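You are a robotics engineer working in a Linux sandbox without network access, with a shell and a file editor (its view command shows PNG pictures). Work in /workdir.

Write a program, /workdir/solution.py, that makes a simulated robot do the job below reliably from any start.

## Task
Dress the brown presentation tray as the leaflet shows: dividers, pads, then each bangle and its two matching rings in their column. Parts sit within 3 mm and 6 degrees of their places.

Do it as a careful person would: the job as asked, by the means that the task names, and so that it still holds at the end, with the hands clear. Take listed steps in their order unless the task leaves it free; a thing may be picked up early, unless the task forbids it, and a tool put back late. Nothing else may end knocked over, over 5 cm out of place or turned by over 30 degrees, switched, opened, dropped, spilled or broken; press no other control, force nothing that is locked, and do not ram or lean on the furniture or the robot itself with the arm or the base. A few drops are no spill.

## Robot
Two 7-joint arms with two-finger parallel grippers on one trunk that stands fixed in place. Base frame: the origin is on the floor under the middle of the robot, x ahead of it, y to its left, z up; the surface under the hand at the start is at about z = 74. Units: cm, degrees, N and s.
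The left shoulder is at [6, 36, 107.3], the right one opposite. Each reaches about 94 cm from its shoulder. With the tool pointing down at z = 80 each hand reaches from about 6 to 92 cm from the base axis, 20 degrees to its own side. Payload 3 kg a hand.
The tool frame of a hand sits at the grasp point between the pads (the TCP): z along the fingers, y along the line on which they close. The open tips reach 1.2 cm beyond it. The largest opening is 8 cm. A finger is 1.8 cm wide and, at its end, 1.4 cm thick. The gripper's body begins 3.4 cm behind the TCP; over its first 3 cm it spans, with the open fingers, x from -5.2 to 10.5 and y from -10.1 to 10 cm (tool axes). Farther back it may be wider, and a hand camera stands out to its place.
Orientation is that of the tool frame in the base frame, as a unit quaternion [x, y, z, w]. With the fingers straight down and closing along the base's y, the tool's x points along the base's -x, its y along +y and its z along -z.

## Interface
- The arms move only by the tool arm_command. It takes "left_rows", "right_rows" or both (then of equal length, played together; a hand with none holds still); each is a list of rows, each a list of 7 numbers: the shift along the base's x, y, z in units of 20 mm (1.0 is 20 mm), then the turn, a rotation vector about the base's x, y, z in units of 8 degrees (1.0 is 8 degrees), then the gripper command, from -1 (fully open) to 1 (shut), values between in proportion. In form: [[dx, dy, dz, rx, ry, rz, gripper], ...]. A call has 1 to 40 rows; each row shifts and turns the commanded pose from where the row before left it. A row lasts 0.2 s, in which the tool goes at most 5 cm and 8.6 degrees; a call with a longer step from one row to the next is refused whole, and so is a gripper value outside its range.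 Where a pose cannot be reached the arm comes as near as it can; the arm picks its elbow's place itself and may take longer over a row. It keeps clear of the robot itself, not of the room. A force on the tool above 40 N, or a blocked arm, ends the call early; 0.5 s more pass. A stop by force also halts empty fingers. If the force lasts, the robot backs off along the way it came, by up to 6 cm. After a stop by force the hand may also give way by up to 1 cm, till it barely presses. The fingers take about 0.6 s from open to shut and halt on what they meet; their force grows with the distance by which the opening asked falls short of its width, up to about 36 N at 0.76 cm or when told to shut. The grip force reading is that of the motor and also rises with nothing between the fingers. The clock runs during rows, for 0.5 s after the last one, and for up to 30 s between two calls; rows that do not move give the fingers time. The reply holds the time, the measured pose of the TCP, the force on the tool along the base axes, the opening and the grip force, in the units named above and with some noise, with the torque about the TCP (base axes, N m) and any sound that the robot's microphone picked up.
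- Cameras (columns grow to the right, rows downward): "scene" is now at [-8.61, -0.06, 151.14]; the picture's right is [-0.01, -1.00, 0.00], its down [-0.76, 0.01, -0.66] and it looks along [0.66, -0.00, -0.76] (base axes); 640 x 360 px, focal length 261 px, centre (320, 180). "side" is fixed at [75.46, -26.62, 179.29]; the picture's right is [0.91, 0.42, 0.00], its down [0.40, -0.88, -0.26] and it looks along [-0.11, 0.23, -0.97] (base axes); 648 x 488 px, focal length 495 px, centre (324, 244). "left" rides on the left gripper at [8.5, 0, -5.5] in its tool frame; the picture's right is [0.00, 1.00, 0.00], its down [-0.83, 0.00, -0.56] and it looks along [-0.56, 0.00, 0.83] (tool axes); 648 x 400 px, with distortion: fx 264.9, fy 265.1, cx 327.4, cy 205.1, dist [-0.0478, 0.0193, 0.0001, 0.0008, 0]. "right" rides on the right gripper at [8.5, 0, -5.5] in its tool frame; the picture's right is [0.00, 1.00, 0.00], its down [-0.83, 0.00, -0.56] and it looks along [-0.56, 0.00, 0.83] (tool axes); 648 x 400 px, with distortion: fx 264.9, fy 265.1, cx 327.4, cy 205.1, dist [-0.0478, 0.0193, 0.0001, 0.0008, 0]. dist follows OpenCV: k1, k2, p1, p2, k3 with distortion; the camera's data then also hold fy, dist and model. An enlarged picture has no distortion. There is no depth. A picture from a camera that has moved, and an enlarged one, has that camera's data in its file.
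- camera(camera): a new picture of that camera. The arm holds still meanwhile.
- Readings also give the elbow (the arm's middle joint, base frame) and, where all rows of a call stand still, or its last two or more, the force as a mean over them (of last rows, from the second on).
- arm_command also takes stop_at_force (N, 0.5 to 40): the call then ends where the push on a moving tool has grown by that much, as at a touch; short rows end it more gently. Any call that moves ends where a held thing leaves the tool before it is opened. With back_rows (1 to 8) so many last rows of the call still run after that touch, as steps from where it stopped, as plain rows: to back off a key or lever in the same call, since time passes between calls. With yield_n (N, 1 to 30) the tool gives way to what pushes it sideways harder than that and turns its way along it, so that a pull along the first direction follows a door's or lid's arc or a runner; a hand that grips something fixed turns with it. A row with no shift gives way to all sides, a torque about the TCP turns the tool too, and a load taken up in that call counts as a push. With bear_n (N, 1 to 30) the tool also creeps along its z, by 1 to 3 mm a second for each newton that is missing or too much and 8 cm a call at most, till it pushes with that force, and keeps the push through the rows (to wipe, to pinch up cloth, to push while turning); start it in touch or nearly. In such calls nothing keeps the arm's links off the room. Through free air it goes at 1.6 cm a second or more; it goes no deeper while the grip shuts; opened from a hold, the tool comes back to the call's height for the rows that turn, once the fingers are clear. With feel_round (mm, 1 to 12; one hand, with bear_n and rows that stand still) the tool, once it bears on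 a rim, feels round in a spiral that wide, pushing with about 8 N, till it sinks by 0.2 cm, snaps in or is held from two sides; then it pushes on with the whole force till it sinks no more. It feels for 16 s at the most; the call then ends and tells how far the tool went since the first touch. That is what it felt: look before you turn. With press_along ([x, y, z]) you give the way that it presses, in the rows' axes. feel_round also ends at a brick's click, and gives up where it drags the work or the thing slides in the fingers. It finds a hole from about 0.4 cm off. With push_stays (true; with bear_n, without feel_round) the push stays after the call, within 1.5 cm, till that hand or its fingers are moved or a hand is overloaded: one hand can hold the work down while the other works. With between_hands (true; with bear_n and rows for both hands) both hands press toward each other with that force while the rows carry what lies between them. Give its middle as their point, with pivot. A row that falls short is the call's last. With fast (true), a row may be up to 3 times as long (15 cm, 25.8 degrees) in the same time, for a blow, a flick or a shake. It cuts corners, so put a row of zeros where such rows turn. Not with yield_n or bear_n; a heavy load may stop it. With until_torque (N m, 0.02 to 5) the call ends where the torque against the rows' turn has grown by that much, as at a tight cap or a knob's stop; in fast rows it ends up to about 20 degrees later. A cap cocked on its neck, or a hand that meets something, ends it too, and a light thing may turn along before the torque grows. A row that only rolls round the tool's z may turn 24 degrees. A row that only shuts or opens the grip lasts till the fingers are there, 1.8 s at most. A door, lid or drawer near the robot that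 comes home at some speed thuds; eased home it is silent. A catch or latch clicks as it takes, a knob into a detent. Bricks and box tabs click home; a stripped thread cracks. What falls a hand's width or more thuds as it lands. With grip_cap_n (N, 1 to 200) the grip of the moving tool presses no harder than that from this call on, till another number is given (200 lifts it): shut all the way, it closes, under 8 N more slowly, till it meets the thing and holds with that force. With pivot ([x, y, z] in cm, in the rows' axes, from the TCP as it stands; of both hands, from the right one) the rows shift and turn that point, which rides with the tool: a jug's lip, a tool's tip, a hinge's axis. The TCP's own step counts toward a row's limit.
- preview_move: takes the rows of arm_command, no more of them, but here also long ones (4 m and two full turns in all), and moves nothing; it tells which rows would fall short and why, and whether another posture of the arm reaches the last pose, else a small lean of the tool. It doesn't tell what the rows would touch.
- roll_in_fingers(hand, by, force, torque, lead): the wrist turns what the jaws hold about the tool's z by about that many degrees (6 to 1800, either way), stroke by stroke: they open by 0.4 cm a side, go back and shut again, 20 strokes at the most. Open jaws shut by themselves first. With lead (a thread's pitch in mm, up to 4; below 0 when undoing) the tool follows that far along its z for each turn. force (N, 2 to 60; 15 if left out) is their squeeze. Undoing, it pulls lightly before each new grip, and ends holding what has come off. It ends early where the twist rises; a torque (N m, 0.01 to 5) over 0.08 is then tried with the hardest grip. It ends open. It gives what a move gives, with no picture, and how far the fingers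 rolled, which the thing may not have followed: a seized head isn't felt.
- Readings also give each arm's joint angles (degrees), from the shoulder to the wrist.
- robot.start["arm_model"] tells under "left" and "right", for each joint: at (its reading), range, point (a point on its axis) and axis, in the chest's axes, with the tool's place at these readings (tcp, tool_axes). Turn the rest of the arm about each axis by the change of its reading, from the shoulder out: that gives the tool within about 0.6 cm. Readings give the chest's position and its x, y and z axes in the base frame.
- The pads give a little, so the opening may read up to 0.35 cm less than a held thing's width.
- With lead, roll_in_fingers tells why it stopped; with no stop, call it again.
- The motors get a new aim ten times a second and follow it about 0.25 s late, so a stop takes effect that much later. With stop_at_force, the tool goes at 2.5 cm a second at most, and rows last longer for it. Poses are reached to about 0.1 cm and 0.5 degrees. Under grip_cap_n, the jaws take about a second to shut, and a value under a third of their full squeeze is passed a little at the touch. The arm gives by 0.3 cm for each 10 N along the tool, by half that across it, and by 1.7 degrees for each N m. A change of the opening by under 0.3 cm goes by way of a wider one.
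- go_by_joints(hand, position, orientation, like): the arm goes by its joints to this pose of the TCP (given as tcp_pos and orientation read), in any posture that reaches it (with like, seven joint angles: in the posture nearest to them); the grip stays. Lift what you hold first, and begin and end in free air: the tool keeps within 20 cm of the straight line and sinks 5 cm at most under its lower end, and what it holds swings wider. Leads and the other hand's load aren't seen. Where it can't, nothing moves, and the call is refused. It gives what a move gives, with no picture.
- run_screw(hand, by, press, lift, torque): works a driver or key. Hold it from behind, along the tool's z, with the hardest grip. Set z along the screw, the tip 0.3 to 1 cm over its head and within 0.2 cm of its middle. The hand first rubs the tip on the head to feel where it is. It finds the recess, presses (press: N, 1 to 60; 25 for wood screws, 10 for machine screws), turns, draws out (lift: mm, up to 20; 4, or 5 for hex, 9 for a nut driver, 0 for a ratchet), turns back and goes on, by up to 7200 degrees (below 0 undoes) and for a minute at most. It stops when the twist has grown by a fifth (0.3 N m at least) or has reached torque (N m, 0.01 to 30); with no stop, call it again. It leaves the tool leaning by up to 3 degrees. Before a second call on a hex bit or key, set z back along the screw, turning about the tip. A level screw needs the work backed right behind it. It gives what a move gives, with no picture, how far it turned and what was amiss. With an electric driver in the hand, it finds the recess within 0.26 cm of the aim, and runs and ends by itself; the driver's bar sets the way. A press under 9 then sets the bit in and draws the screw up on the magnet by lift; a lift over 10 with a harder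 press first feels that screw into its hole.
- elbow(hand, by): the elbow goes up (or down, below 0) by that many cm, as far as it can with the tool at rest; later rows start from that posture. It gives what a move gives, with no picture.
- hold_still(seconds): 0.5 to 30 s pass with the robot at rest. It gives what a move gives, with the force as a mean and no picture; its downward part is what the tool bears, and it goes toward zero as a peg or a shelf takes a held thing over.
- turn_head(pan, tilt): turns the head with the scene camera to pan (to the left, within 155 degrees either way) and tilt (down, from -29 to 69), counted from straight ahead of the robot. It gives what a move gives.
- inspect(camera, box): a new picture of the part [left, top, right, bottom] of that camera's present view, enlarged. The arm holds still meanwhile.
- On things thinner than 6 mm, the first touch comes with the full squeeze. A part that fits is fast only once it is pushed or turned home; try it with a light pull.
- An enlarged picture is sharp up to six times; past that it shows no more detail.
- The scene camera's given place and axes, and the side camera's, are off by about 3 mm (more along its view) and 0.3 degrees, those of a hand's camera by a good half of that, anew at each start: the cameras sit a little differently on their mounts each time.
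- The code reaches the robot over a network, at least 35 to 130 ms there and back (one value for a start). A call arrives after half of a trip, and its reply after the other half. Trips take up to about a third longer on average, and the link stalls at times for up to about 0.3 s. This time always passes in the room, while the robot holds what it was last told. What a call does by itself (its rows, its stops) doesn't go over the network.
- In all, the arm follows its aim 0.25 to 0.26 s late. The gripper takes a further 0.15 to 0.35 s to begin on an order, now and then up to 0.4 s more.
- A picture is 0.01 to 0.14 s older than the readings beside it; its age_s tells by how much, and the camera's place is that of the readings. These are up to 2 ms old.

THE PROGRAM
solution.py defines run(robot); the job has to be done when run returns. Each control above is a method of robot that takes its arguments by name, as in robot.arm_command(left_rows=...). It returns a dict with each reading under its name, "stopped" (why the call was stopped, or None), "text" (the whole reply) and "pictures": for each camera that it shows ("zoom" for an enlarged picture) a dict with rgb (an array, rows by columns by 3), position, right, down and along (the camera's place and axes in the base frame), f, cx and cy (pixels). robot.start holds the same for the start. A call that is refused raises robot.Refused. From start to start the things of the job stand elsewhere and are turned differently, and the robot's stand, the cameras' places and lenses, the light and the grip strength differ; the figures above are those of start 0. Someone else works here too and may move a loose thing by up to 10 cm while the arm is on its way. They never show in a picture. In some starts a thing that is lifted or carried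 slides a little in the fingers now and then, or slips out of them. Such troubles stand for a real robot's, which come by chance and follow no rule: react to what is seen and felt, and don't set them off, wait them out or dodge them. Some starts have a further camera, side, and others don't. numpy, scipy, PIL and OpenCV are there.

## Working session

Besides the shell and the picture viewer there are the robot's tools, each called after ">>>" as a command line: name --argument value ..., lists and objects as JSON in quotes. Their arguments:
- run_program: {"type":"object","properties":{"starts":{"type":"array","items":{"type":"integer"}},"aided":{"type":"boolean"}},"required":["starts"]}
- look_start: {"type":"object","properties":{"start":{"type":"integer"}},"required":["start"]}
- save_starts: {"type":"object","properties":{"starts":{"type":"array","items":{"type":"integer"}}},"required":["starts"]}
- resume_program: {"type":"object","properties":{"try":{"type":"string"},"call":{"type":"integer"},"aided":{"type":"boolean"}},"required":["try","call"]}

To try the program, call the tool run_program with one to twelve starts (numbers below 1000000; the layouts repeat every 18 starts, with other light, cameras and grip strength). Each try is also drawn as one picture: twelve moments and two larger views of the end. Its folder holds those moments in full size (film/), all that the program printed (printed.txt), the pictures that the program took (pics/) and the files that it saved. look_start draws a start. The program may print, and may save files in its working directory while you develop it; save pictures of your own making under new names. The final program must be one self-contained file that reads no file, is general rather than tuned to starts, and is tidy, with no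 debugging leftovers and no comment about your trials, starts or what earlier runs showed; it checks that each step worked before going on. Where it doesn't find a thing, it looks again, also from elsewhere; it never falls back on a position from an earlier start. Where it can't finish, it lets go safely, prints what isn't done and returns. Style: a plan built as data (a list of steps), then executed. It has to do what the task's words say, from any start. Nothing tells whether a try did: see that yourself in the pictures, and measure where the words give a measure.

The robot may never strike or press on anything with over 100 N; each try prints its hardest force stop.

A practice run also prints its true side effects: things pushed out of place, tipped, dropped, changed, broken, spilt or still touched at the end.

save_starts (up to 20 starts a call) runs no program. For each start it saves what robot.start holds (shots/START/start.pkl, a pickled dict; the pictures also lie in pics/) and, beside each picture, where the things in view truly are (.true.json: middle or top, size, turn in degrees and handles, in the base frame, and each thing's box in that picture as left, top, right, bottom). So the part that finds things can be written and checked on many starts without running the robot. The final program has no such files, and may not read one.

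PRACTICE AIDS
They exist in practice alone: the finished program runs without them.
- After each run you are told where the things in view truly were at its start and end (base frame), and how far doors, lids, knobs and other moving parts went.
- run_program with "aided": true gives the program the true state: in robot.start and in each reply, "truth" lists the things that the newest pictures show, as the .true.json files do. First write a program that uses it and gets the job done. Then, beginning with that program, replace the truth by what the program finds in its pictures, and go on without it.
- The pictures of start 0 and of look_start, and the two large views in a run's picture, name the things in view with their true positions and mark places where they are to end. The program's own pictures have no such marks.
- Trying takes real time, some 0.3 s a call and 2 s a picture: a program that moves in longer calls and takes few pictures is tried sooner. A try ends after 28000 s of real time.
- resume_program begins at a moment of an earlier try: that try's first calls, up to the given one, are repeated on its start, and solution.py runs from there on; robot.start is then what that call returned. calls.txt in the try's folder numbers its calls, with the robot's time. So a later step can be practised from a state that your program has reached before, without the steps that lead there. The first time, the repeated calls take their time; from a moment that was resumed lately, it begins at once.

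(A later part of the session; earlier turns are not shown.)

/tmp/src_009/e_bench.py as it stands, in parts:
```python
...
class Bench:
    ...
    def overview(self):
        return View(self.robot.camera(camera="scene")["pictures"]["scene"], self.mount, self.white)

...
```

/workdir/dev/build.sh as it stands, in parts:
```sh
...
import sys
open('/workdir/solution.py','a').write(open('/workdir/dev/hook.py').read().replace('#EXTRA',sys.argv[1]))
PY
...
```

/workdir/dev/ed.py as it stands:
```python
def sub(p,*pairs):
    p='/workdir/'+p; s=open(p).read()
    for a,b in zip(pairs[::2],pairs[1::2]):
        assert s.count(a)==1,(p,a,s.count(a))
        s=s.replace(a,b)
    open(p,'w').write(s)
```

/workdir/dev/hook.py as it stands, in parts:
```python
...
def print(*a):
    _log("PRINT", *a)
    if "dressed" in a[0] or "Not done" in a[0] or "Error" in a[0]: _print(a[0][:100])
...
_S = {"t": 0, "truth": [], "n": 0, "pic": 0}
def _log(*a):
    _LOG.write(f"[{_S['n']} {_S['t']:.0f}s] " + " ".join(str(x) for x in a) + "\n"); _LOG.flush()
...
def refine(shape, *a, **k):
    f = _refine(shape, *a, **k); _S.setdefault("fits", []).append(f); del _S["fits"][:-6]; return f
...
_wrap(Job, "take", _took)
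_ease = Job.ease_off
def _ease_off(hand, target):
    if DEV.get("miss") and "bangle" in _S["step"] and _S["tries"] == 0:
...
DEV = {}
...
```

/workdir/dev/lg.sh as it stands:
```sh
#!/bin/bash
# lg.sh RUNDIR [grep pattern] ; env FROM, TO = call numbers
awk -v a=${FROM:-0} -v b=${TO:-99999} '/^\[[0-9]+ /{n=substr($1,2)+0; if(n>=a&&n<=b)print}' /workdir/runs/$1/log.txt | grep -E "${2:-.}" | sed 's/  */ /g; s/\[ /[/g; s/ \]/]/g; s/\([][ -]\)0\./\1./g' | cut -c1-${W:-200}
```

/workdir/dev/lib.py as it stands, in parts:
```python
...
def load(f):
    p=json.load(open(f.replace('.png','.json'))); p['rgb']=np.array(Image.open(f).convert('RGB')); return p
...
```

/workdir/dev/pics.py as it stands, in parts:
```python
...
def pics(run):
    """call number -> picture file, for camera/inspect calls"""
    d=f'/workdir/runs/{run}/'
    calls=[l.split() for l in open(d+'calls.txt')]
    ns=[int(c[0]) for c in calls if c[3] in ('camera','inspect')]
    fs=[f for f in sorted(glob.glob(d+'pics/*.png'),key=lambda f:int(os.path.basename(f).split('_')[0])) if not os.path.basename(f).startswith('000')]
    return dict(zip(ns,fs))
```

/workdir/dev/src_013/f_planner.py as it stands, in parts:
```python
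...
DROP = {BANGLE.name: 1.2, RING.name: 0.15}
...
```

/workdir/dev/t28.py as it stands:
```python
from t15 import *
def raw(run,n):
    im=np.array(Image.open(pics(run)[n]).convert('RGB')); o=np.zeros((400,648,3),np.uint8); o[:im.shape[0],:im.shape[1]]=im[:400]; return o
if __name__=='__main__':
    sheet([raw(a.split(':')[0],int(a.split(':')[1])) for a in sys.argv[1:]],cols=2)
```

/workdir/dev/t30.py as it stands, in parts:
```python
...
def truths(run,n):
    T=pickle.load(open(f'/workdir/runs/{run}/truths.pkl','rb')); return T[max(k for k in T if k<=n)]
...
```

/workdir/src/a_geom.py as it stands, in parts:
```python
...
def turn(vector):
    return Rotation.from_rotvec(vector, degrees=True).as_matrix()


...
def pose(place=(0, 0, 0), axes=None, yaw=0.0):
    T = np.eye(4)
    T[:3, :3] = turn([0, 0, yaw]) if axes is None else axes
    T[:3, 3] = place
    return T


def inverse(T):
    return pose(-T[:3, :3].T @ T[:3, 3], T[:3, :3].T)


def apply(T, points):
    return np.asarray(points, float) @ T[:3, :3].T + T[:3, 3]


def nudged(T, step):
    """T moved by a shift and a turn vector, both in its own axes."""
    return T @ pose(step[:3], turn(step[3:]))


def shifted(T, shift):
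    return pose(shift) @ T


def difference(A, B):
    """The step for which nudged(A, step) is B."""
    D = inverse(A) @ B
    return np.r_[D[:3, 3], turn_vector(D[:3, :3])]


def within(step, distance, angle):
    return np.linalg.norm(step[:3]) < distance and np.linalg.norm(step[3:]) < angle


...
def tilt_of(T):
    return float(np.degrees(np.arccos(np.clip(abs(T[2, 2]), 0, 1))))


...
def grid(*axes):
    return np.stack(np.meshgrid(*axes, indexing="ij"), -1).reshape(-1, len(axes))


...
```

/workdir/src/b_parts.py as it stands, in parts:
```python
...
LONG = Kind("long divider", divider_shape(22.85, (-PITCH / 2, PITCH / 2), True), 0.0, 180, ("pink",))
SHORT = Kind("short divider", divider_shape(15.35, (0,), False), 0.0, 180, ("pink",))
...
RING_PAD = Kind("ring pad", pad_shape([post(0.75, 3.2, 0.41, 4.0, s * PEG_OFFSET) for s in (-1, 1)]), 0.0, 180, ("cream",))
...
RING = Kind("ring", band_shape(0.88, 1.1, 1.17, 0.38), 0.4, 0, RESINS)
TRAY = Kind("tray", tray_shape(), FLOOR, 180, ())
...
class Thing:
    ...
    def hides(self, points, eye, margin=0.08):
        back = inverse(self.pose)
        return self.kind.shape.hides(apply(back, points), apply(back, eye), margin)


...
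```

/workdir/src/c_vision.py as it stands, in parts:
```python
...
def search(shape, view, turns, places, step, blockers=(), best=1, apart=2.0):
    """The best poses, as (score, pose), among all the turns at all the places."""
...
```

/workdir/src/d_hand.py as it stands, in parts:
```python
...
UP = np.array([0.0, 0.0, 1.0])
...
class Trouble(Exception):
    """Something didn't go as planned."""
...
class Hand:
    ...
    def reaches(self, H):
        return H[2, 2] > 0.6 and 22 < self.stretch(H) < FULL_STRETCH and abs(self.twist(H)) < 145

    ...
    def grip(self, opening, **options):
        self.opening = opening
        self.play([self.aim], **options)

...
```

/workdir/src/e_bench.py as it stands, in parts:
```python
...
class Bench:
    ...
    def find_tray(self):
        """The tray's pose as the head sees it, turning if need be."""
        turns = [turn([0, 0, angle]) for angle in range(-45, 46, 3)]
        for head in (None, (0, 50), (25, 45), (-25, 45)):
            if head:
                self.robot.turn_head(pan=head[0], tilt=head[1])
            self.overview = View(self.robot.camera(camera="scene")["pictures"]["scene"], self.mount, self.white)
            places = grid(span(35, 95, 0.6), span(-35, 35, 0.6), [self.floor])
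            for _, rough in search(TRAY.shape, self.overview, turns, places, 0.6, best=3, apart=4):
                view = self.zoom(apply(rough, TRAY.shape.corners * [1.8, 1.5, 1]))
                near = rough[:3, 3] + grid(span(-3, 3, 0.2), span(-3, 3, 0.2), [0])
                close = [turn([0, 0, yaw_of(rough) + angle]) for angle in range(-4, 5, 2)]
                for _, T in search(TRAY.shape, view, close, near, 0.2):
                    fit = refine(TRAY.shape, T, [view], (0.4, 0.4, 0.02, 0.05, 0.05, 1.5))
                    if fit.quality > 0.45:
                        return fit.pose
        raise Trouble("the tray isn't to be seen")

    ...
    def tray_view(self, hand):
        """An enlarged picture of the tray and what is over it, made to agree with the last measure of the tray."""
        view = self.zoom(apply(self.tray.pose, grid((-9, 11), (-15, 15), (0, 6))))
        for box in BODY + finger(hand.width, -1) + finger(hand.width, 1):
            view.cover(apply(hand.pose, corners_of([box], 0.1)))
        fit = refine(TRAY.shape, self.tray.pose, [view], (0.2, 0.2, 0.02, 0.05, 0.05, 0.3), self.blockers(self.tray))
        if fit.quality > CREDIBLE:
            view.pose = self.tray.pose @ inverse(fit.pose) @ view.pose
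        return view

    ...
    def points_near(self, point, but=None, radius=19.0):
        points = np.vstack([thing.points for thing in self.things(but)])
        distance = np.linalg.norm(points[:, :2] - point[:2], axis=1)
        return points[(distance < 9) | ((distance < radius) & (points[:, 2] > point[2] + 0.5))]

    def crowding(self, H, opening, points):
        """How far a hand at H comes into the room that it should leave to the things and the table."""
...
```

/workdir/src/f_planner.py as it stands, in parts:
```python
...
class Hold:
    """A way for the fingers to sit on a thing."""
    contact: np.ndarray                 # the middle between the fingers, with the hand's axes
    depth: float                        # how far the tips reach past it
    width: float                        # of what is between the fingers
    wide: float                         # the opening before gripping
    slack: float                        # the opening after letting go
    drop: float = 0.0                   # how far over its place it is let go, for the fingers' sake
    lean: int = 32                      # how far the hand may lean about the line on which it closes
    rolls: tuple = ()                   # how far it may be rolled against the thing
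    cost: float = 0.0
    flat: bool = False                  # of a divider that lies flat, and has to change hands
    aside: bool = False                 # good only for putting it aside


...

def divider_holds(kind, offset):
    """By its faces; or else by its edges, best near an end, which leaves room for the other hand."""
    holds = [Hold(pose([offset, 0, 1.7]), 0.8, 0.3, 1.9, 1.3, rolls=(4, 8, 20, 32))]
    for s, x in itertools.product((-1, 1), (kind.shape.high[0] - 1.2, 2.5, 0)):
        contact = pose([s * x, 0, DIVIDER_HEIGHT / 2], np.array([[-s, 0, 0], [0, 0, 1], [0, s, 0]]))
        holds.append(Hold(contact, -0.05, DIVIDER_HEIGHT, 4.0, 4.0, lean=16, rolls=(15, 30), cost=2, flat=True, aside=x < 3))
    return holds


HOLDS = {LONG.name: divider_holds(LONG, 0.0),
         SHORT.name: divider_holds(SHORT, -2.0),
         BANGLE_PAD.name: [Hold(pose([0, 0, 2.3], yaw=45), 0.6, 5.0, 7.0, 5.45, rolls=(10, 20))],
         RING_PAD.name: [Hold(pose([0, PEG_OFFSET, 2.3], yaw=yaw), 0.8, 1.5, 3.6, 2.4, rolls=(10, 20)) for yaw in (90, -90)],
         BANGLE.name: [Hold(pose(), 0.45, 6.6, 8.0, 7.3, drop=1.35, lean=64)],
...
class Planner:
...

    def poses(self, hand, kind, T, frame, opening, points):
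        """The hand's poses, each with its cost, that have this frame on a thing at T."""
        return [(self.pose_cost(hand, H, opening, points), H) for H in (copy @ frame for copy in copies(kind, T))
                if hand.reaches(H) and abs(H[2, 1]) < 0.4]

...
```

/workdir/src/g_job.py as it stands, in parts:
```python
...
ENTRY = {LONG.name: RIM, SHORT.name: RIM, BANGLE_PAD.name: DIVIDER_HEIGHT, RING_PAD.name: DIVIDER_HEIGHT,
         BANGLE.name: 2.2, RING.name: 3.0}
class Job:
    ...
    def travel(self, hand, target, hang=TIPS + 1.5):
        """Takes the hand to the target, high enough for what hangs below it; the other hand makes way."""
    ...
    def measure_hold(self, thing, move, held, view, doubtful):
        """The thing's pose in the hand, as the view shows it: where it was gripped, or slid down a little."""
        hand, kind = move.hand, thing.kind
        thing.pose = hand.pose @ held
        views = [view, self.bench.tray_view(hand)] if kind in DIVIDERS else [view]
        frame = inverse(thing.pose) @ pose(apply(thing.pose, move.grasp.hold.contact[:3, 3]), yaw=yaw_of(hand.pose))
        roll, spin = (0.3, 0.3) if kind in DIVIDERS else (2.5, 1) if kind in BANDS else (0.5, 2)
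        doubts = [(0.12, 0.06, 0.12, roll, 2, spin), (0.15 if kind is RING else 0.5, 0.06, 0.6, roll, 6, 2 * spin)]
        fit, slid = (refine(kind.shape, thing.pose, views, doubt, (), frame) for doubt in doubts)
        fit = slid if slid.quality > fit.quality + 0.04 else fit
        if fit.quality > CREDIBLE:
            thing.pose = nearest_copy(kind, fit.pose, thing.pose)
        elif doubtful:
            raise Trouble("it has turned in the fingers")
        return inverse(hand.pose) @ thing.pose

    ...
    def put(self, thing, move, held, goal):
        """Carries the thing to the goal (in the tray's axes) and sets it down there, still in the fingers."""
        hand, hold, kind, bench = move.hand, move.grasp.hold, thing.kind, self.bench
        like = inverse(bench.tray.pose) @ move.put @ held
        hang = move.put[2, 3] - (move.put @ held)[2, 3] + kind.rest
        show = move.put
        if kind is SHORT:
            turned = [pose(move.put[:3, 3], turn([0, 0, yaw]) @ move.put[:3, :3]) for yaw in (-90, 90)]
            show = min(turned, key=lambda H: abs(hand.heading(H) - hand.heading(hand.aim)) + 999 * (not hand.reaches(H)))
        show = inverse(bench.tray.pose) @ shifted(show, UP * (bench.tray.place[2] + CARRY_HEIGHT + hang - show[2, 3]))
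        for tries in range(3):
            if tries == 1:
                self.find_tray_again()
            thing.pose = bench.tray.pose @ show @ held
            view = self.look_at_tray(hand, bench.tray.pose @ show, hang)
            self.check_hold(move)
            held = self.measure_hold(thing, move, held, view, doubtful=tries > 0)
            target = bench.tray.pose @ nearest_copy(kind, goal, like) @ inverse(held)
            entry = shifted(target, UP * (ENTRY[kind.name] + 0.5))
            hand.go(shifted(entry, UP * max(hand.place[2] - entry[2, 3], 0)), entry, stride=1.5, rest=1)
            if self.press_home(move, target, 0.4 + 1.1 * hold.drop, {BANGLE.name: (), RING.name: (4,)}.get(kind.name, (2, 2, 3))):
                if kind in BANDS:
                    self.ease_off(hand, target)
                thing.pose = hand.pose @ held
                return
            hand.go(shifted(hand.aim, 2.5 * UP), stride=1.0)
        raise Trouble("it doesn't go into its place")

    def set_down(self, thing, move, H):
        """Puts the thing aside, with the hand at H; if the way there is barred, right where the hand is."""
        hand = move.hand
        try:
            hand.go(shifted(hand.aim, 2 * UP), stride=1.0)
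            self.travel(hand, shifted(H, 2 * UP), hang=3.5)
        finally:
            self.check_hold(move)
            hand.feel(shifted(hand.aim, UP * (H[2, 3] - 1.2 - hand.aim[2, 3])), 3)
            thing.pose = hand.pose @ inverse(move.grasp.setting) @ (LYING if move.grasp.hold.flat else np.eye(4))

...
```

```bash
cd /workdir/dev; sed -n '242,252p' ../runs/018_start109/calls.txt | tr '\n' ';'; python - <<'E'
from t30 import *
for n in (244,246,249,252): print(n,[(t['name'],t['centre'],t.get('yaw'),t.get('tilt')) for t in truths('018_start109',n) if 'resin bangle' in t['name']], load(pics('018_start109')[n])['position'])
E
python t28.py 018_start109:244 018_start109:246 018_start109:249 018_start109:252; for r in 102 103 105; do W=150 ./lg.sh 018_start$r | grep -B4 TROUBLE | grep -v PRINT; done | head -40
```

```text
242 448.1 s preview_move;243 453.4 s arm_command;244 453.4 s camera;245 455.3 s arm_command;246 455.3 s camera;247 457.6 s preview_move;248 460.0 s arm_command;249 460.1 s camera;250 462.4 s preview_move;251 464.1 s arm_command;252 464.1 s camera;244 [('red resin bangle', [81.3, 12.2, 77.3], -87.0, 0), ('green resin bangle', [84.3, 42.5, 75.8], -90.0, 0), ('yellow resin bangle', [92.6, 39.5, 75.3], 91.0, 9)] [96.15, 39.94, 94.11]
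246 [('red resin bangle', [81.3, 12.2, 77.3], -87.0, 0), ('green resin bangle', [84.3, 42.5, 75.8], -90.0, 0), ('yellow resin bangle', [92.6, 39.5, 75.3], 91.0, 9)] [95.32, 39.57, 89.8]
249 [('red resin bangle', [81.3, 12.2, 77.3], -87.0, 0), ('green resin bangle', [84.3, 42.5, 75.8], -90.0, 0), ('yellow resin bangle', [101.5, 38.3, 74.8], 92.0, 0)] [96.73, 40.38, 89.18]
252 [('red resin bangle', [81.3, 12.2, 77.3], -87.0, 0), ('green resin bangle', [84.3, 42.5, 75.8], -90.0, 0), ('yellow resin bangle', [101.5, 38.3, 74.8], 92.0, 0)] [96.65, 40.37, 94.33]
[128 222s] near True [60.93 28.08 74.95] yaw -.0 tilt .3 [.6, .68] est-true [-.08 -.01 -.01]
[130 227s] feel False off [.13 .05 .09] f [.6 1. -.1]
[131 228s] took w 4.7 err [-.12 .06 .08] f [.8 -.1 .]
[132 231s] STOP stopped in row 9 (left hand): the held thing left the tool; the commanded pose is now the measured one
[135 235s] TROUBLE stopped in row 9 (left hand): the held thing left the tool 
--
[159 274s] near True [72.16 40.28 74.96] yaw 59.5 tilt .3 [.63, .68] est-true [-.05 -.01 -.]
[161 278s] feel False off [-.01 .04 -.02] f [.6 .4 .5]
[162 280s] took w 4.71 err [-.03 . -.01] f [.3 -.2 -.5]
[164 284s] STOP stopped in row 10 (left hand): the held thing left the tool; the commanded pose is now the measured one
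[167 288s] TROUBLE it slipped out of the fingers 
--
[239 414s] near True [57.19 38.68 74.95] yaw 31.7 tilt .2 [.67, .71] est-true [-.01 -.01 -.01]
[241 419s] feel False off [.05 -.03 .01] f [.4 .6 .5]
[242 420s] took w 1.4 err [.06 .02 .01] f [-.1 -.5 1.3]
[243 424s] STOP stopped in row 16 (left hand): the held thing left the tool; the commanded pose is now the measured one
[246 428s] TROUBLE stopped in row 16 (left hand): the held thing left the tool 
[353 569s] near True [55.42 -18.44 76.34] yaw -.1 tilt .1 [.68, .7] est-true [-15.58 -21.64 -.56]
[355 574s] feel False off [-.04 .14 -.02] f [-1.2 .1 1.5]
[356 575s] took w 2.33 err [.15 .03 .03] f [1.2 .3 1.9]
[357 578s] STOP stopped in row 11 (right hand): the held thing left the tool; the commanded pose is now the measured one
[360 582s] TROUBLE stopped in row 11 (right hand): the held thing left the tool 
[211 388s] near True [84.93 34.39 74.82] yaw -.1 tilt .9 [.72, .71] est-true [.03 .09 .02]
[213 393s] feel False off [-.01 .04 -.03] f [1.7 -.1 1.4]
[214 395s] took w 6.49 err [-.1 -.05 -.03] f [.8 -1.1 1.1]
[215 398s] STOP stopped in row 13 (left hand): the held thing left the tool; the commanded pose is now the measured one
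[218 403s] TROUBLE stopped in row 13 (left hand): the held thing left the tool 
```

View /workdir/dev/m1.png

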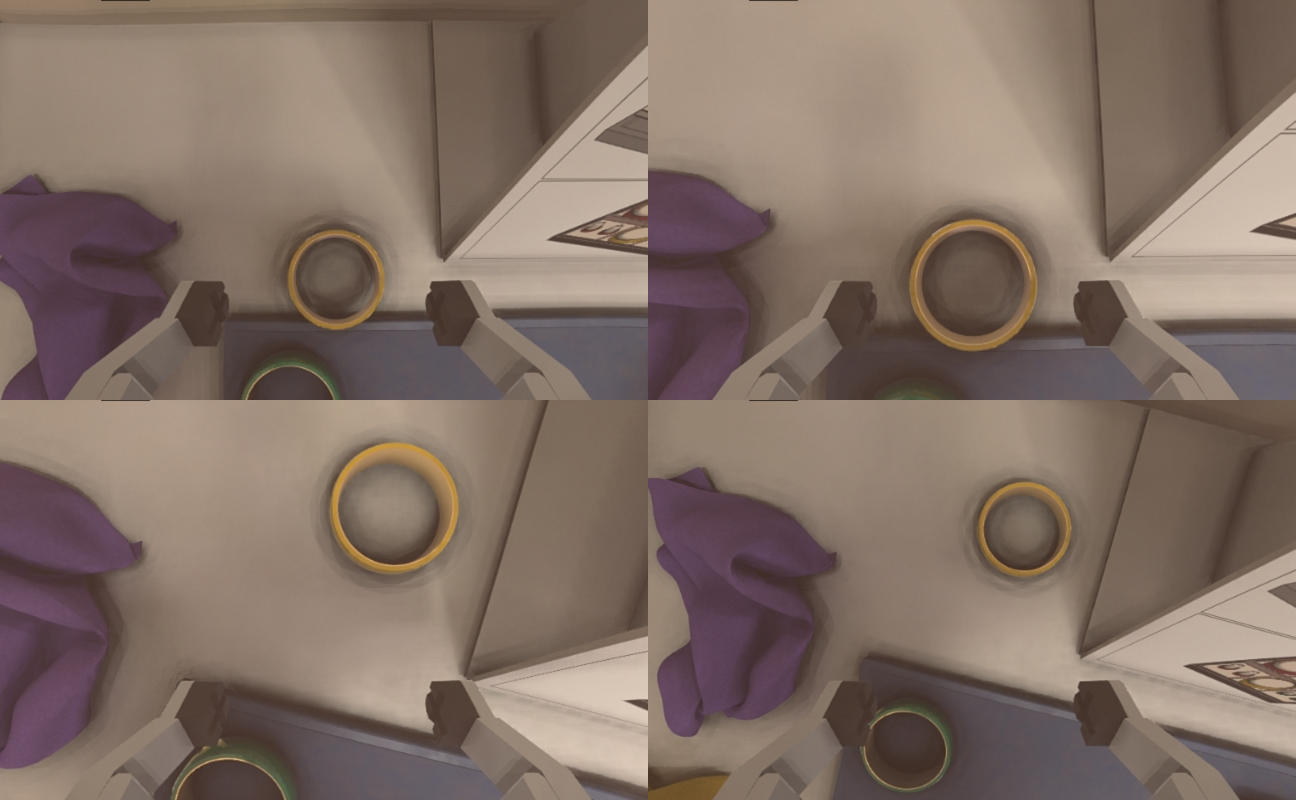

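```bash
cd /workdir/dev && python - <<'E'
import re,glob,collections,numpy as np
n=0
for f in sorted(glob.glob('/workdir/runs/01[1-68]_*/log.txt')):
    st=''
    for l in open(f):
        m=re.search(r'STEP (.*) cpu',l)
        if m: st=m[1]
        m=re.search(r'held \[(.*?)\] w (\S+) (\[.*?\]) (.*)',l)
        if m:
            d=np.array(m[1].split(),float); n+=1
            t=re.search(r'TILT (\d+)',m[4]); e=re.search(r'true \[(.*?)\]',m[4]); e=np.array(e[1].split(),float) if e else np.zeros(3)
            if np.linalg.norm(d[:3])>.35 or np.linalg.norm(d[3:])>5 or (.35<np.linalg.norm(e)<3) : print(f[14:-8],st,d,m[2],m[3],m[4])
print(n)
E
```

```text
012_start2 middle ring pad [-0.04  0.3  -0.53  9.15  0.63 -0.21] 1.43 [0.83, 0.59, 0.6] est-true [-0.08 -0.13 -0.49]
012_start3 middle ring pad [ 0.01  0.32 -0.11  8.47  3.02 -3.08] 1.47 [0.87, 0.55, 0.56] est-true [-0.07 -0.04 -0.36]
012_start3 middle ring pad [-0.03 -0.03 -0.02  7.14 -2.34  2.4 ] 1.45 [0.76, 0.52, 0.51] est-true [-0.07 -0.05 -0.2 ]
012_start5 middle ring pad [-0.01  0.06 -0.12  4.47 -1.81  2.01] 1.44 [0.82, 0.57, 0.55] est-true [-0.1  -0.13 -0.09]
013_start0 left red ring [-0.38  0.05  0.21  0.62 -1.26  0.  ] 2.22 [0.78, 0.68, 0.74] est-true [-0.07 -0.12  0.  ]
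013_start0 left red ring [-0.4   0.04  0.24  0.6  -1.3  -0.  ] 2.22 [0.79, 0.76, 0.76] est-true [-0.06 -0.15 -0.04]
013_start1 middle ring pad [ 0.01  0.42 -0.05  6.1  -0.09 -0.36] 1.44 [0.8, 0.53, 0.61] est-true [ 0.07  0.28 -0.1 ]
013_start2 right red ring [ 0.31  0.05 -0.18  0.89 -6.12  0.  ] 2.28 [0.85, 0.58, 0.62] est-true [ 0.17  0.69 -0.53]
013_start2 right red ring [ 0.29  0.04 -0.21  0.64 -6.23 -0.01] 2.28 [0.84, 0.6, 0.6] est-true [ 0.14  0.66 -0.58]
013_start2 right red ring [ 0.29  0.05 -0.22  0.64 -6.12 -0.01] 2.28 [0.81, 0.58, 0.58] est-true [ 0.23  0.67 -0.62]
013_start3 right ring pad [ 0.02  0.22 -0.44  8.73 -0.32  0.24] 1.47 [0.84, 0.5, 0.56] est-true [-0.   -0.11 -0.38]
013_start3 left green ring [-0.22  0.05  0.27 -2.01  0.03 -0.01] 2.29 [0.2, 0.62, 0.62] est-true [-9.54 -8.46  4.7 ]
013_start4 yellow bangle [ 0.01 -0.01 -0.75 -0.14  0.17 -0.  ] 6.42 [0.71, 0.24, 0.68] est-true [-0.03 -0.04  0.04]
013_start5 left green ring [-0.38 -0.    0.46  0.26 -0.76 -0.  ] 2.24 [0.74, 0.67, 0.74] est-true [-7.45 -4.33  4.84]
015_start14 left bangle pad [ 0.05 -0.01 -0.65  0.49 -0.75  0.15] 4.67 [0.49, 0.69] est-true [-0.13  0.07 -0.02]
016_start15 middle bangle pad [ 0.04  0.05 -0.6   0.59 -0.25  0.11] 4.67 [0.41, 0.68] est-true [ 0.04 -0.03 -0.03]
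016_start15 right bangle pad [-0.03  0.09 -0.75  0.44 -0.03  0.12] 4.62 [0.43, 0.68] est-true [ 0.13  0.05 -0.13]
016_start3 middle ring pad [ 0.06  0.19 -0.23  7.96 -0.1  -1.06] 1.45 [0.5, 0.59] est-true [-0.13  0.01 -0.38]
018_start100 left yellow ring [ 0.    0.08  0.09  0.05 -5.58 -0.  ] 2.31 [0.48, 0.55] est-true [-0.07  0.28 -0.22]
018_start101 middle ring pad [ 0.05  0.39 -0.1   7.52 -0.24 -0.02] 1.45 [0.48, 0.54] est-true [ 0.04 -0.   -0.18]
018_start101 right ring pad [ 0.07  0.13 -0.24  4.02 -0.28 -0.78] 1.49 [0.55, 0.57] est-true [ 0.04 -0.22 -0.37]
018_start103 red bangle [-0.06  0.01 -0.36  0.09  0.57  0.  ] 6.41 [0.61, 0.65] est-true [0.05 0.14 0.11]
018_start104 middle ring pad [ 0.04  0.32 -0.13  7.54  0.02 -0.49] 1.42 [0.51, 0.55] est-true [ 0.06 -0.03 -0.22]
018_start109 left red ring [ 0.08 -0.04  0.17  5.12  3.45 -0.  ] 2.34 [0.65, 0.65] est-true [-0.03 -0.16  0.18] TILT 7 z 81.4
018_start109 right red ring [-0.01  0.02 -0.08  1.18  7.67  0.  ] 2.27 [0.64, 0.77] est-true [ 0.08 -0.03  0.01]
477
```

```bash
cd /workdir && grep -h -B3 "passed its limit" runs/01*/log.txt | grep -v "^--" | sed 's/  */ /g' | cut -c1-140; grep -l "passed its limit" runs/01*/log.txt; grep -h -A1 "pressed True" runs/018*/log.txt | head -0; python - <<'E'
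import re,glob,numpy as np
D=[]
for f in sorted(glob.glob('/workdir/runs/018_*/log.txt')):
    st='';tr=None;pr=None
    for l in open(f):
        m=re.search(r'STEP (.*) cpu',l)
        if m: st=m[1];pr=None
        m=re.search(r'pressed True off \[(.*?)\]',l)
        if m: pr=np.array(m[1].split(),float)
        m=re.search(r'tray True \[(.*?)\]',l)
        if m:
            t=np.array(m[1].split(),float)
            if pr is not None and tr is not None: D.append((' '.join(st.split()[-2:]) if 'pad' in st or 'div' in st else st.split()[-1],np.linalg.norm((t-tr)[:2]),np.linalg.norm(pr[:2]))); pr=None
            tr=t
for k in sorted(set(d[0] for d in D)): print(k,np.percentile([d[1] for d in D if d[0]==k],[50,90,100]).round(2),np.percentile([d[2] for d in D if d[0]==k],[50,90,100]).round(2))
E
```

```text
[119 205s] held [ 0.12 0.01 -0.03 -0.11 -0.44 -0.19] w 4.65 [0.64, 0.64] est-true [-0.05 0.01 0.07]
[121 211s] feel True off [ 0.1 -0.18 0.38] f [0.2 0.1 0.5]
[121 211s] pressed True off [ 0.1 -0.18 -0.02] [-0.06 -0.11 -0.05]
[122 212s] STOP stopped in row 1 (left hand): the force on the tool passed its limit at 40 N (the readings are from after the stop); the com
runs/018_start100/log.txt
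bangle [0.02 0.04 0.07] [0.08 0.14 0.17]
bangle pad [0.06 0.25 0.39] [0.1  0.2  0.35]
long divider [0.05 0.13 0.17] [0.1  0.13 0.23]
ring [0.02 0.04 0.27] [0.07 0.14 0.19]
ring pad [0.04 0.14 0.49] [0.07 0.17 0.18]
short divider [0.11 0.22 0.26] [0.15 0.32 0.36]
```

```bash
cd /workdir/dev && python - <<'E'
from ed import sub
sub('src/f_planner.py',
'''    lean: int = 32 ''','''    droop: float = 0.0                  # how much lower it can hang if it swivels between the fingers
    lean: int = 32 ''',
'''def divider_holds(kind, offset):''','''def divider_holds(kind, offset, droop):''',
'''0.8, 0.3, 1.9, 1.3, rolls=(4, 8, 20, 32))]''','''0.8, 0.3, 1.9, 1.3, droop=droop, rolls=(4, 8, 20, 32))]''',
'divider_holds(LONG, 0.0)','divider_holds(LONG, 0.0, 1.5)','divider_holds(SHORT, -2.0)','divider_holds(SHORT, -2.0, 5.5)',
'''0.8, 1.5, 3.6, 2.4, rolls=(10, 20)) for yaw in (90, -90)],''','''0.8, 1.5, 3.6, 2.4, droop=1.5, rolls=(10, 20))
                         for yaw in (90, -90)],''')
sub('src/e_bench.py','''grid((-9, 11), (-15, 15), (0, 6))''','''grid((-9, 11), (-15, 15), (0, 14))''',
'''            for _, rough in search(TRAY.shape, self.overview''','''            if self.leaflet:
                places = places[~self.leaflet.hides(places, self.overview.eye)]
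            for _, rough in search(TRAY.shape, self.overview''')
sub('src/g_job.py',
'''"""The thing's pose in the hand, as the view shows it: where it was gripped, or slid down a little."""''',
'''"""The thing's pose in the hand, as the view shows it: where it was gripped, slid down a little, or swivelled."""''',
'''        doubts = [(0.12, 0.06, 0.12, roll, 2, spin), (0.15 if kind is RING else 0.5, 0.06, 0.6, roll, 6, 2 * spin)]
        fit, slid = (refine(kind.shape, thing.pose, views, doubt, (), frame) for doubt in doubts)
        fit = slid if slid.quality > fit.quality + 0.04 else fit
''','''        fit = refine(kind.shape, thing.pose, views, (0.12, 0.06, 0.12, roll, 2, spin), (), frame)
        for swivel in (0, 12, -12, 24, -24, 36, -36, 50, -50) if move.grasp.hold.droop else (0,):
            start = nudged(inverse(frame) @ inverse(held) @ inverse(hand.pose), np.zeros(6))
            start = nudged(thing.pose @ frame, [0, 0, 0, 0, swivel, 0]) @ inverse(frame)
            slid = refine(kind.shape, start, views, (0.15 if kind is RING else 0.5, 0.06, 0.6, roll, 6, 2 * spin), (), frame)
            fit = slid if slid.quality > fit.quality + 0.04 else fit
'''.replace('''            start = nudged(inverse(frame) @ inverse(held) @ inverse(hand.pose), np.zeros(6))\n''',''),
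'''(move.put @ held)[2, 3] + kind.rest
''','''(move.put @ held)[2, 3] + kind.rest + hold.droop
''',
'''            entry = shifted(target, UP * (ENTRY[kind.name] + 0.5))
''','''            if not within(difference(like @ inverse(held), inverse(bench.tray.pose) @ move.put), 99, 99):
                pass
            entry = shifted(target, UP * (ENTRY[kind.name] + 0.5))
'''.split('pass\n')[1],
'''hang=3.5)''','''hang=3.5 + move.grasp.hold.droop)''')
E
grep -n "def put" -A36 ../src/g_job.py
```

```text
348:    def put(self, thing, move, held, goal):
349-        """Carries the thing to the goal (in the tray's axes) and sets it down there, still in the fingers."""
350-        hand, hold, kind, bench = move.hand, move.grasp.hold, thing.kind, self.bench
351-        like = inverse(bench.tray.pose) @ move.put @ held
352-        hang = move.put[2, 3] - (move.put @ held)[2, 3] + kind.rest + hold.droop
353-        show = move.put
354-        if kind is SHORT:
355-            turned = [pose(move.put[:3, 3], turn([0, 0, yaw]) @ move.put[:3, :3]) for yaw in (-90, 90)]
356-            show = min(turned, key=lambda H: abs(hand.heading(H) - hand.heading(hand.aim)) + 999 * (not hand.reaches(H)))
357-        show = inverse(bench.tray.pose) @ shifted(show, UP * (bench.tray.place[2] + CARRY_HEIGHT + hang - show[2, 3]))
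358-        for tries in range(3):
359-            if tries == 1:
360-                self.find_tray_again()
361-            thing.pose = bench.tray.pose @ show @ held
362-            view = self.look_at_tray(hand, bench.tray.pose @ show, hang)
363-            self.check_hold(move)
364-            held = self.measure_hold(thing, move, held, view, doubtful=tries > 0)
365-            target = bench.tray.pose @ nearest_copy(kind, goal, like) @ inverse(held)
366-            entry = shifted(target, UP * (ENTRY[kind.name] + 0.5))
367-            hand.go(shifted(entry, UP * max(hand.place[2] - entry[2, 3], 0)), entry, stride=1.5, rest=1)
368-            if self.press_home(move, target, 0.4 + 1.1 * hold.drop, {BANGLE.name: (), RING.name: (4,)}.get(kind.name, (2, 2, 3))):
369-                if kind in BANDS:
370-                    self.ease_off(hand, target)
371-                thing.pose = hand.pose @ held
372-                return
373-            hand.go(shifted(hand.aim, 2.5 * UP), stride=1.0)
374-        raise Trouble("it doesn't go into its place")
375-
376-    def set_down(self, thing, move, H):
377-        """Puts the thing aside, with the hand at H; if the way there is barred, right where the hand is."""
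378-        hand = move.hand
379-        try:
380-            hand.go(shifted(hand.aim, 2 * UP), stride=1.0)
381-            self.travel(hand, shifted(H, 2 * UP), hang=3.5 + move.grasp.hold.droop)
382-        finally:
383-            self.check_hold(move)
384-            hand.feel(shifted(hand.aim, UP * (H[2, 3] - 1.2 - hand.aim[2, 3])), 3)
```

```bash
cd /workdir/dev && python - <<'E'
from ed import sub
sub('src/g_job.py',
'''        like = inverse(bench.tray.pose) @ move.put @ held
''','''        planned = inverse(bench.tray.pose) @ move.put
        like = planned @ held
''',
'''            entry = shifted(target, UP * (ENTRY[kind.name] + 0.5))
''','''            if tilt_of(inverse(bench.tray.pose @ planned) @ target) > 10 and not self.planner.has_room(move, target, thing):
                raise Trouble("it has swivelled too far in the fingers")
            entry = shifted(target, UP * (ENTRY[kind.name] + 0.5))
''')
sub('src/f_planner.py','''    def poses(self, hand, kind''','''    def has_room(self, move, H, thing):
        points = self.bench.points_near(H[:3, 3], thing)
        return move.hand.reaches(H) and self.bench.crowding(H, move.grasp.hold.slack, points) < 1

    def poses(self, hand, kind''')
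sub('dev/hook.py','''_ease = Job.ease_off
''','''_take0 = Job.take
def _take1(s, m, *a):
    ang = DEV.get("swivel", lambda *a: 0)(_S["step"], _S["tries"], _S.get("variant", 0.5)) if m.grasp.hold.droop and not a else 0
    if ang:
        C = m.pick @ inverse(m.grasp.frame) @ m.grasp.hold.contact
        m = m._replace(pick=C @ pose(axes=turn([0, ang, 0])) @ inverse(C) @ m.pick); _log("FORCED SWIVEL", ang)
    return _take0(s, m, *a)
Job.take = _take1
_put0 = Job.put
def _put1(s, t, m, h, g):
    rng = _S["rng"]
    if t.kind is RING and _S["tries"] == 0 and rng.random() < DEV.get("strip", lambda v: 0)(_S["variant"]):
        st = [x for x in s.bench.plan if x.kind is RING_PAD][rng.integers(3)]
        P = apply(s.bench.tray.pose @ st.goal, [rng.choice([-1, 1]) * rng.uniform(1.9, 2.4), rng.uniform(-2.4, 2.4), 4.9])
        H = shifted(m.put, P - (m.put @ h)[:3, 3]); s.travel(m.hand, H); m.hand.grip(3.6); m.hand.opening = 0; m.hand.width = 0.0
        _log("FORCED DROP strip", P); raise Trouble("forced drop")
    return _put0(s, t, m, h, g)
Job.put = _put1
_ease = Job.ease_off
''')
E
cd ..; dev/build.sh dev 'DEV["troubles"]=22
DEV["swivel"]=lambda n,t,v: 0 if t else (-22 if "left short" in n else -32 if "right short" in n and v>.5 else -10 if "short" in n else 14 if "left ring pad" in n else -14 if "right ring pad" in n else 0)
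DEV["strip"]=lambda v: 0.5'
```

```text
1945 solution.py
```

>>> run_program --starts '[110,111,113,114,115]' --aided true

```text
start 110: the program ran to its end; ended at 1436 s after 766 calls; force stops 1, the hardest at 40 N; side effects: none; picture: runs/019_start110/film.png
truly, at the start (base frame, cm): long divider middle [71.9, -22.5, 76.5], turned -90.0 degrees; short divider middle [65.5, -22.5, 76.5], turned -90.0 degrees; short divider middle [68.7, -22.5, 76.5], turned -90.0 degrees; bangle pad middle [41.1, 41.1, 75.6], turned -165.0 degrees; red resin bangle middle [63.9, 22.2, 75.8], turned -2.0 degrees; ring pad middle [56.5, 44.4, 77.0], turned -169.0 degrees; yellow resin ring middle [55.5, -18.5, 76.4], turned -90.0 degrees; yellow resin ring middle [50.5, -13.5, 76.4], turned -90.0 degrees; bangle pad middle [79.4, 37.0, 75.6], turned 108.0 degrees; green resin bangle middle [67.1, 44.6, 75.8], turned 38.0 degrees; ring pad middle [60.0, 33.1, 77.0], turned -90.0 degrees; red resin ring middle [50.5, -23.5, 76.4], turned -90.0 degrees; red resin ring middle [55.5, -13.5, 76.4], turned -90.0 degrees; bangle pad middle [42.2, 26.1, 75.6], turned 176.0 degrees; yellow resin bangle middle [69.3, 33.5, 75.8], turned -90.0 degrees; ring pad middle [42.4, 10.1, 76.5], turned -108.0 degrees
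truly, at the end (base frame, cm): long divider middle [61.7, 5.4, 76.7], turned -91.0 degrees; short divider middle [61.8, 9.2, 76.7], turned 179.0 degrees; short divider middle [61.7, 1.6, 76.7], turned 179.0 degrees; bangle pad middle [65.3, -2.2, 77.1], turned 179.0 degrees; red resin bangle middle [65.6, 12.9, 77.3], turned -3.0 degrees; ring pad middle [57.7, -2.0, 77.5], turned 89.0 degrees; yellow resin ring middle [53.1, 21.6, 75.4], turned 174.0 degrees; yellow resin ring middle [65.5, 7.2, 76.9], turned 171.0 degrees; bangle pad middle [58.0, 5.5, 77.1], turned 89.0 degrees; green resin bangle middle [65.3, -2.1, 77.3], turned 37.0 degrees; ring pad middle [65.4, 5.3, 77.5], turned -91.0 degrees; red resin ring middle [58.2, 11.2, 76.9], turned -92.0 degrees; red resin ring middle [58.3, 14.8, 76.9], turned -92.0 degrees; bangle pad middle [65.7, 12.8, 77.1], turned 179.0 degrees; yellow resin bangle middle [57.9, 5.6, 77.3], turned -91.0 degrees; ring pad middle [58.2, 13.1, 77.5], turned -91.0 degrees

start 111: the program ran to its end; ended at 961 s after 498 calls; force stops 0; side effects: none; picture: runs/019_start111/film.png
truly, at the start (base frame, cm): long divider middle [76.9, -27.5, 76.5], turned -90.0 degrees; short divider middle [70.5, -27.5, 76.5], turned -90.0 degrees; short divider middle [73.7, -27.5, 76.5], turned -90.0 degrees; bangle pad middle [53.6, 37.2, 76.6], turned -170.0 degrees; red resin bangle middle [52.7, 14.8, 75.8], turned 28.0 degrees; ring pad middle [46.5, 26.0, 76.0], turned 156.0 degrees; yellow resin ring middle [60.5, -23.5, 76.4], turned -90.0 degrees; yellow resin ring middle [55.5, -18.5, 76.4], turned -90.0 degrees; bangle pad middle [65.0, 18.7, 76.6], turned -90.0 degrees; green resin bangle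 middle [76.6, 20.5, 75.8], turned -123.0 degrees; ring pad middle [65.0, 28.1, 77.0], turned -90.0 degrees; red resin ring middle [55.5, -28.5, 76.4], turned -90.0 degrees; red resin ring middle [60.5, -18.5, 76.4], turned -90.0 degrees; bangle pad middle [65.0, 37.5, 76.6], turned -90.0 degrees; yellow resin bangle middle [84.4, 35.1, 74.8], turned -7.0 degrees; ring pad middle [47.3, -6.9, 76.5], turned -169.0 degrees
truly, at the end (base frame, cm): long divider middle [67.5, -0.1, 76.7], turned -90.0 degrees; short divider middle [67.4, 3.7, 76.7], turned -180.0 degrees; short divider middle [67.4, -3.8, 76.7], turned -180.0 degrees; bangle pad middle [71.2, -7.6, 77.1], turned 180.0 degrees; red resin bangle middle [63.8, 8.7, 77.3], turned 30.0 degrees; ring pad middle [63.8, -7.6, 77.5], turned 90.0 degrees; yellow resin ring middle [60.4, -23.5, 76.4], turned -90.0 degrees; yellow resin ring middle [55.4, -18.5, 76.4], turned -90.0 degrees; bangle pad middle [71.2, 7.4, 77.1], turned -90.0 degrees; green resin bangle middle [76.6, 20.5, 75.8], turned -123.0 degrees; ring pad middle [71.3, 0.0, 77.5], turned -90.0 degrees; red resin ring middle [55.4, -28.5, 76.4], turned -90.0 degrees; red resin ring middle [60.4, -18.5, 76.4], turned -90.0 degrees; bangle pad middle [63.7, -0.1, 77.1], turned -90.0 degrees; yellow resin bangle middle [84.4, 35.1, 74.8], turned -7.0 degrees; ring pad middle [45.2, -2.6, 76.9], turned 7.0 degrees

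start 113: the program ran to its end; ended at 1059 s after 573 calls; force stops 0; side effects: none; picture: runs/019_start113/film.png
truly, at the start (base frame, cm): long divider middle [71.9, -22.5, 76.5], turned -90.0 degrees; short divider middle [65.5, -22.5, 76.5], turned -90.0 degrees; short divider middle [68.7, -22.5, 76.5], turned -90.0 degrees; bangle pad middle [79.5, 35.6, 75.6], turned 114.0 degrees; red resin bangle middle [69.3, 24.5, 75.8], turned -90.0 degrees; ring pad middle [47.8, 12.9, 77.0], turned -54.0 degrees; yellow resin ring middle [55.5, -18.5, 76.4], turned -90.0 degrees; yellow resin ring middle [50.5, -13.5, 76.4], turned -90.0 degrees; bangle pad middle [54.4, 24.5, 76.6], turned 95.0 degrees; green resin bangle middle [48.9, 43.2, 75.8], turned -97.0 degrees; ring pad middle [60.0, 33.1, 77.0], turned -90.0 degrees; red resin ring middle [50.5, -23.5, 76.4], turned -90.0 degrees; red resin ring middle [55.5, -13.5, 76.4], turned -90.0 degrees; bangle pad middle [60.0, 42.5, 76.6], turned -90.0 degrees; yellow resin bangle middle [77.2, 45.7, 75.3], turned -92.0 degrees; ring pad middle [41.8, 30.2, 76.0], turned 163.0 degrees
truly, at the end (base frame, cm): long divider middle [62.8, 4.6, 76.7], turned -90.0 degrees; short divider middle [62.8, 8.4, 76.7], turned 0.0 degrees; short divider middle [62.7, 0.8, 76.7], turned 180.0 degrees; bangle pad middle [59.0, 4.6, 77.1], turned 90.0 degrees; red resin bangle middle [66.5, 12.1, 77.3], turned -90.0 degrees; ring pad middle [59.0, 12.2, 77.5], turned -90.0 degrees; yellow resin ring middle [55.5, -18.5, 76.4], turned -90.0 degrees; yellow resin ring middle [68.5, 4.0, 76.9], turned -92.0 degrees; bangle pad middle [66.5, 12.0, 77.1], turned 90.0 degrees; green resin bangle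 middle [66.3, -2.9, 77.3], turned -98.0 degrees; ring pad middle [66.5, 4.6, 77.5], turned -91.0 degrees; red resin ring middle [59.0, 10.4, 76.9], turned 175.0 degrees; red resin ring middle [59.0, 14.1, 76.9], turned -150.0 degrees; bangle pad middle [66.4, -2.9, 77.1], turned -90.0 degrees; yellow resin bangle middle [58.9, 4.6, 77.3], turned -122.0 degrees; ring pad middle [58.9, -2.9, 77.5], turned 89.0 degrees

start 114: the program ran to its end; ended at 1261 s after 631 calls; force stops 0; side effects: none; picture: runs/019_start114/film.png
truly, at the start (base frame, cm): long divider middle [71.9, -22.5, 76.5], turned -90.0 degrees; short divider middle [65.5, -22.5, 76.5], turned -90.0 degrees; short divider middle [68.7, -22.5, 76.5], turned -90.0 degrees; bangle pad middle [46.7, 42.9, 76.6], turned -70.0 degrees; red resin bangle middle [69.9, 27.9, 75.8], turned 2.0 degrees; ring pad middle [70.9, 45.4, 77.0], turned 104.0 degrees; yellow resin ring middle [55.5, -18.5, 76.4], turned -90.0 degrees; yellow resin ring middle [50.5, -13.5, 76.4], turned -90.0 degrees; bangle pad middle [48.2, 5.9, 76.6], turned -19.0 degrees; green resin bangle middle [80.4, 31.7, 74.8], turned -112.0 degrees; ring pad middle [60.0, 33.1, 77.0], turned -90.0 degrees; red resin ring middle [50.5, -23.5, 76.4], turned -90.0 degrees; red resin ring middle [55.5, -13.5, 76.4], turned -90.0 degrees; bangle pad middle [57.6, 45.2, 76.6], turned 96.0 degrees; yellow resin bangle middle [49.7, 32.7, 75.8], turned -156.0 degrees; ring pad middle [41.4, 21.4, 76.0], turned -106.0 degrees
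truly, at the end (base frame, cm): long divider middle [62.3, 5.2, 76.7], turned -90.0 degrees; short divider middle [62.4, 8.9, 76.7], turned 0.0 degrees; short divider middle [62.3, 1.4, 76.7], turned 180.0 degrees; bangle pad middle [58.6, 5.2, 77.1], turned -90.0 degrees; red resin bangle middle [66.1, 12.7, 77.3], turned 2.0 degrees; ring pad middle [58.6, -2.3, 77.5], turned 90.0 degrees; yellow resin ring middle [66.1, 6.9, 76.9], turned -91.0 degrees; yellow resin ring middle [45.9, -33.2, 75.0], turned -104.0 degrees; bangle pad middle [66.2, 12.6, 77.1], turned -90.0 degrees; green resin bangle middle [66.0, -2.3, 77.3], turned -118.0 degrees; ring pad middle [66.0, 5.1, 77.5], turned -90.0 degrees; red resin ring middle [58.7, 11.0, 76.9], turned -178.0 degrees; red resin ring middle [58.6, 14.6, 76.9], turned -165.0 degrees; bangle pad middle [66.1, -2.3, 77.1], turned 90.0 degrees; yellow resin bangle middle [58.7, 5.2, 77.3], turned -157.0 degrees; ring pad middle [58.7, 12.7, 77.5], turned -90.0 degrees

start 115: the program ran to its end; ended at 1800 s after 945 calls; force stops 4, the hardest at 40 N; side effects: none; picture: runs/019_start115/film.png
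truly, at the start (base frame, cm): long divider middle [71.9, -32.5, 76.5], turned -90.0 degrees; short divider middle [65.5, -32.5, 76.5], turned -90.0 degrees; short divider middle [68.7, -32.5, 76.5], turned -90.0 degrees; bangle pad middle [41.0, 31.8, 75.6], turned -118.0 degrees; red resin bangle middle [69.3, 14.5, 75.8], turned -90.0 degrees; ring pad middle [44.4, 5.0, 76.6], turned -2.0 degrees; yellow resin ring middle [55.5, -28.5, 76.4], turned -90.0 degrees; yellow resin ring middle [50.5, -23.5, 76.4], turned -90.0 degrees; bangle pad middle [79.9, 29.2, 75.6], turned 152.0 degrees; green resin bangle middle [69.3, 32.5, 75.8], turned -90.0 degrees; ring pad middle [42.5, 18.8, 76.0], turned 90.0 degrees; red resin ring middle [50.5, -33.5, 76.4], turned -90.0 degrees; red resin ring middle [55.5, -23.5, 76.4], turned -90.0 degrees; bangle pad middle [60.0, 32.5, 76.6], turned -90.0 degrees; yellow resin bangle middle [69.3, 23.5, 75.8], turned -90.0 degrees; ring pad middle [46.0, -6.9, 76.9], turned -27.0 degrees
truly, at the end (base frame, cm): long divider middle [62.5, -5.4, 76.7], turned 91.0 degrees; short divider middle [62.5, -1.6, 76.7], turned -179.0 degrees; short divider middle [62.5, -9.1, 76.7], turned -179.0 degrees; bangle pad middle [66.3, -12.8, 77.1], turned -90.0 degrees; red resin bangle middle [66.0, 2.1, 77.3], turned -89.0 degrees; ring pad middle [66.3, -5.3, 77.5], turned -89.0 degrees; yellow resin ring middle [40.9, -5.6, 74.4], turned -92.0 degrees; yellow resin ring middle [66.3, -3.4, 76.9], turned -90.0 degrees; bangle pad middle [66.2, 2.2, 77.1], turned 91.0 degrees; green resin bangle middle [66.1, -12.7, 77.3], turned -89.0 degrees; ring pad middle [58.9, -12.9, 77.5], turned 91.0 degrees; red resin ring middle [58.6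, 0.3, 76.9], turned -91.0 degrees; red resin ring middle [58.6, 3.9, 76.9], turned -178.0 degrees; bangle pad middle [58.7, -5.4, 77.1], turned -89.0 degrees; yellow resin bangle middle [58.7, -5.5, 77.3], turned -90.0 degrees; ring pad middle [58.7, 2.1, 77.5], turned -90.0 degrees
```

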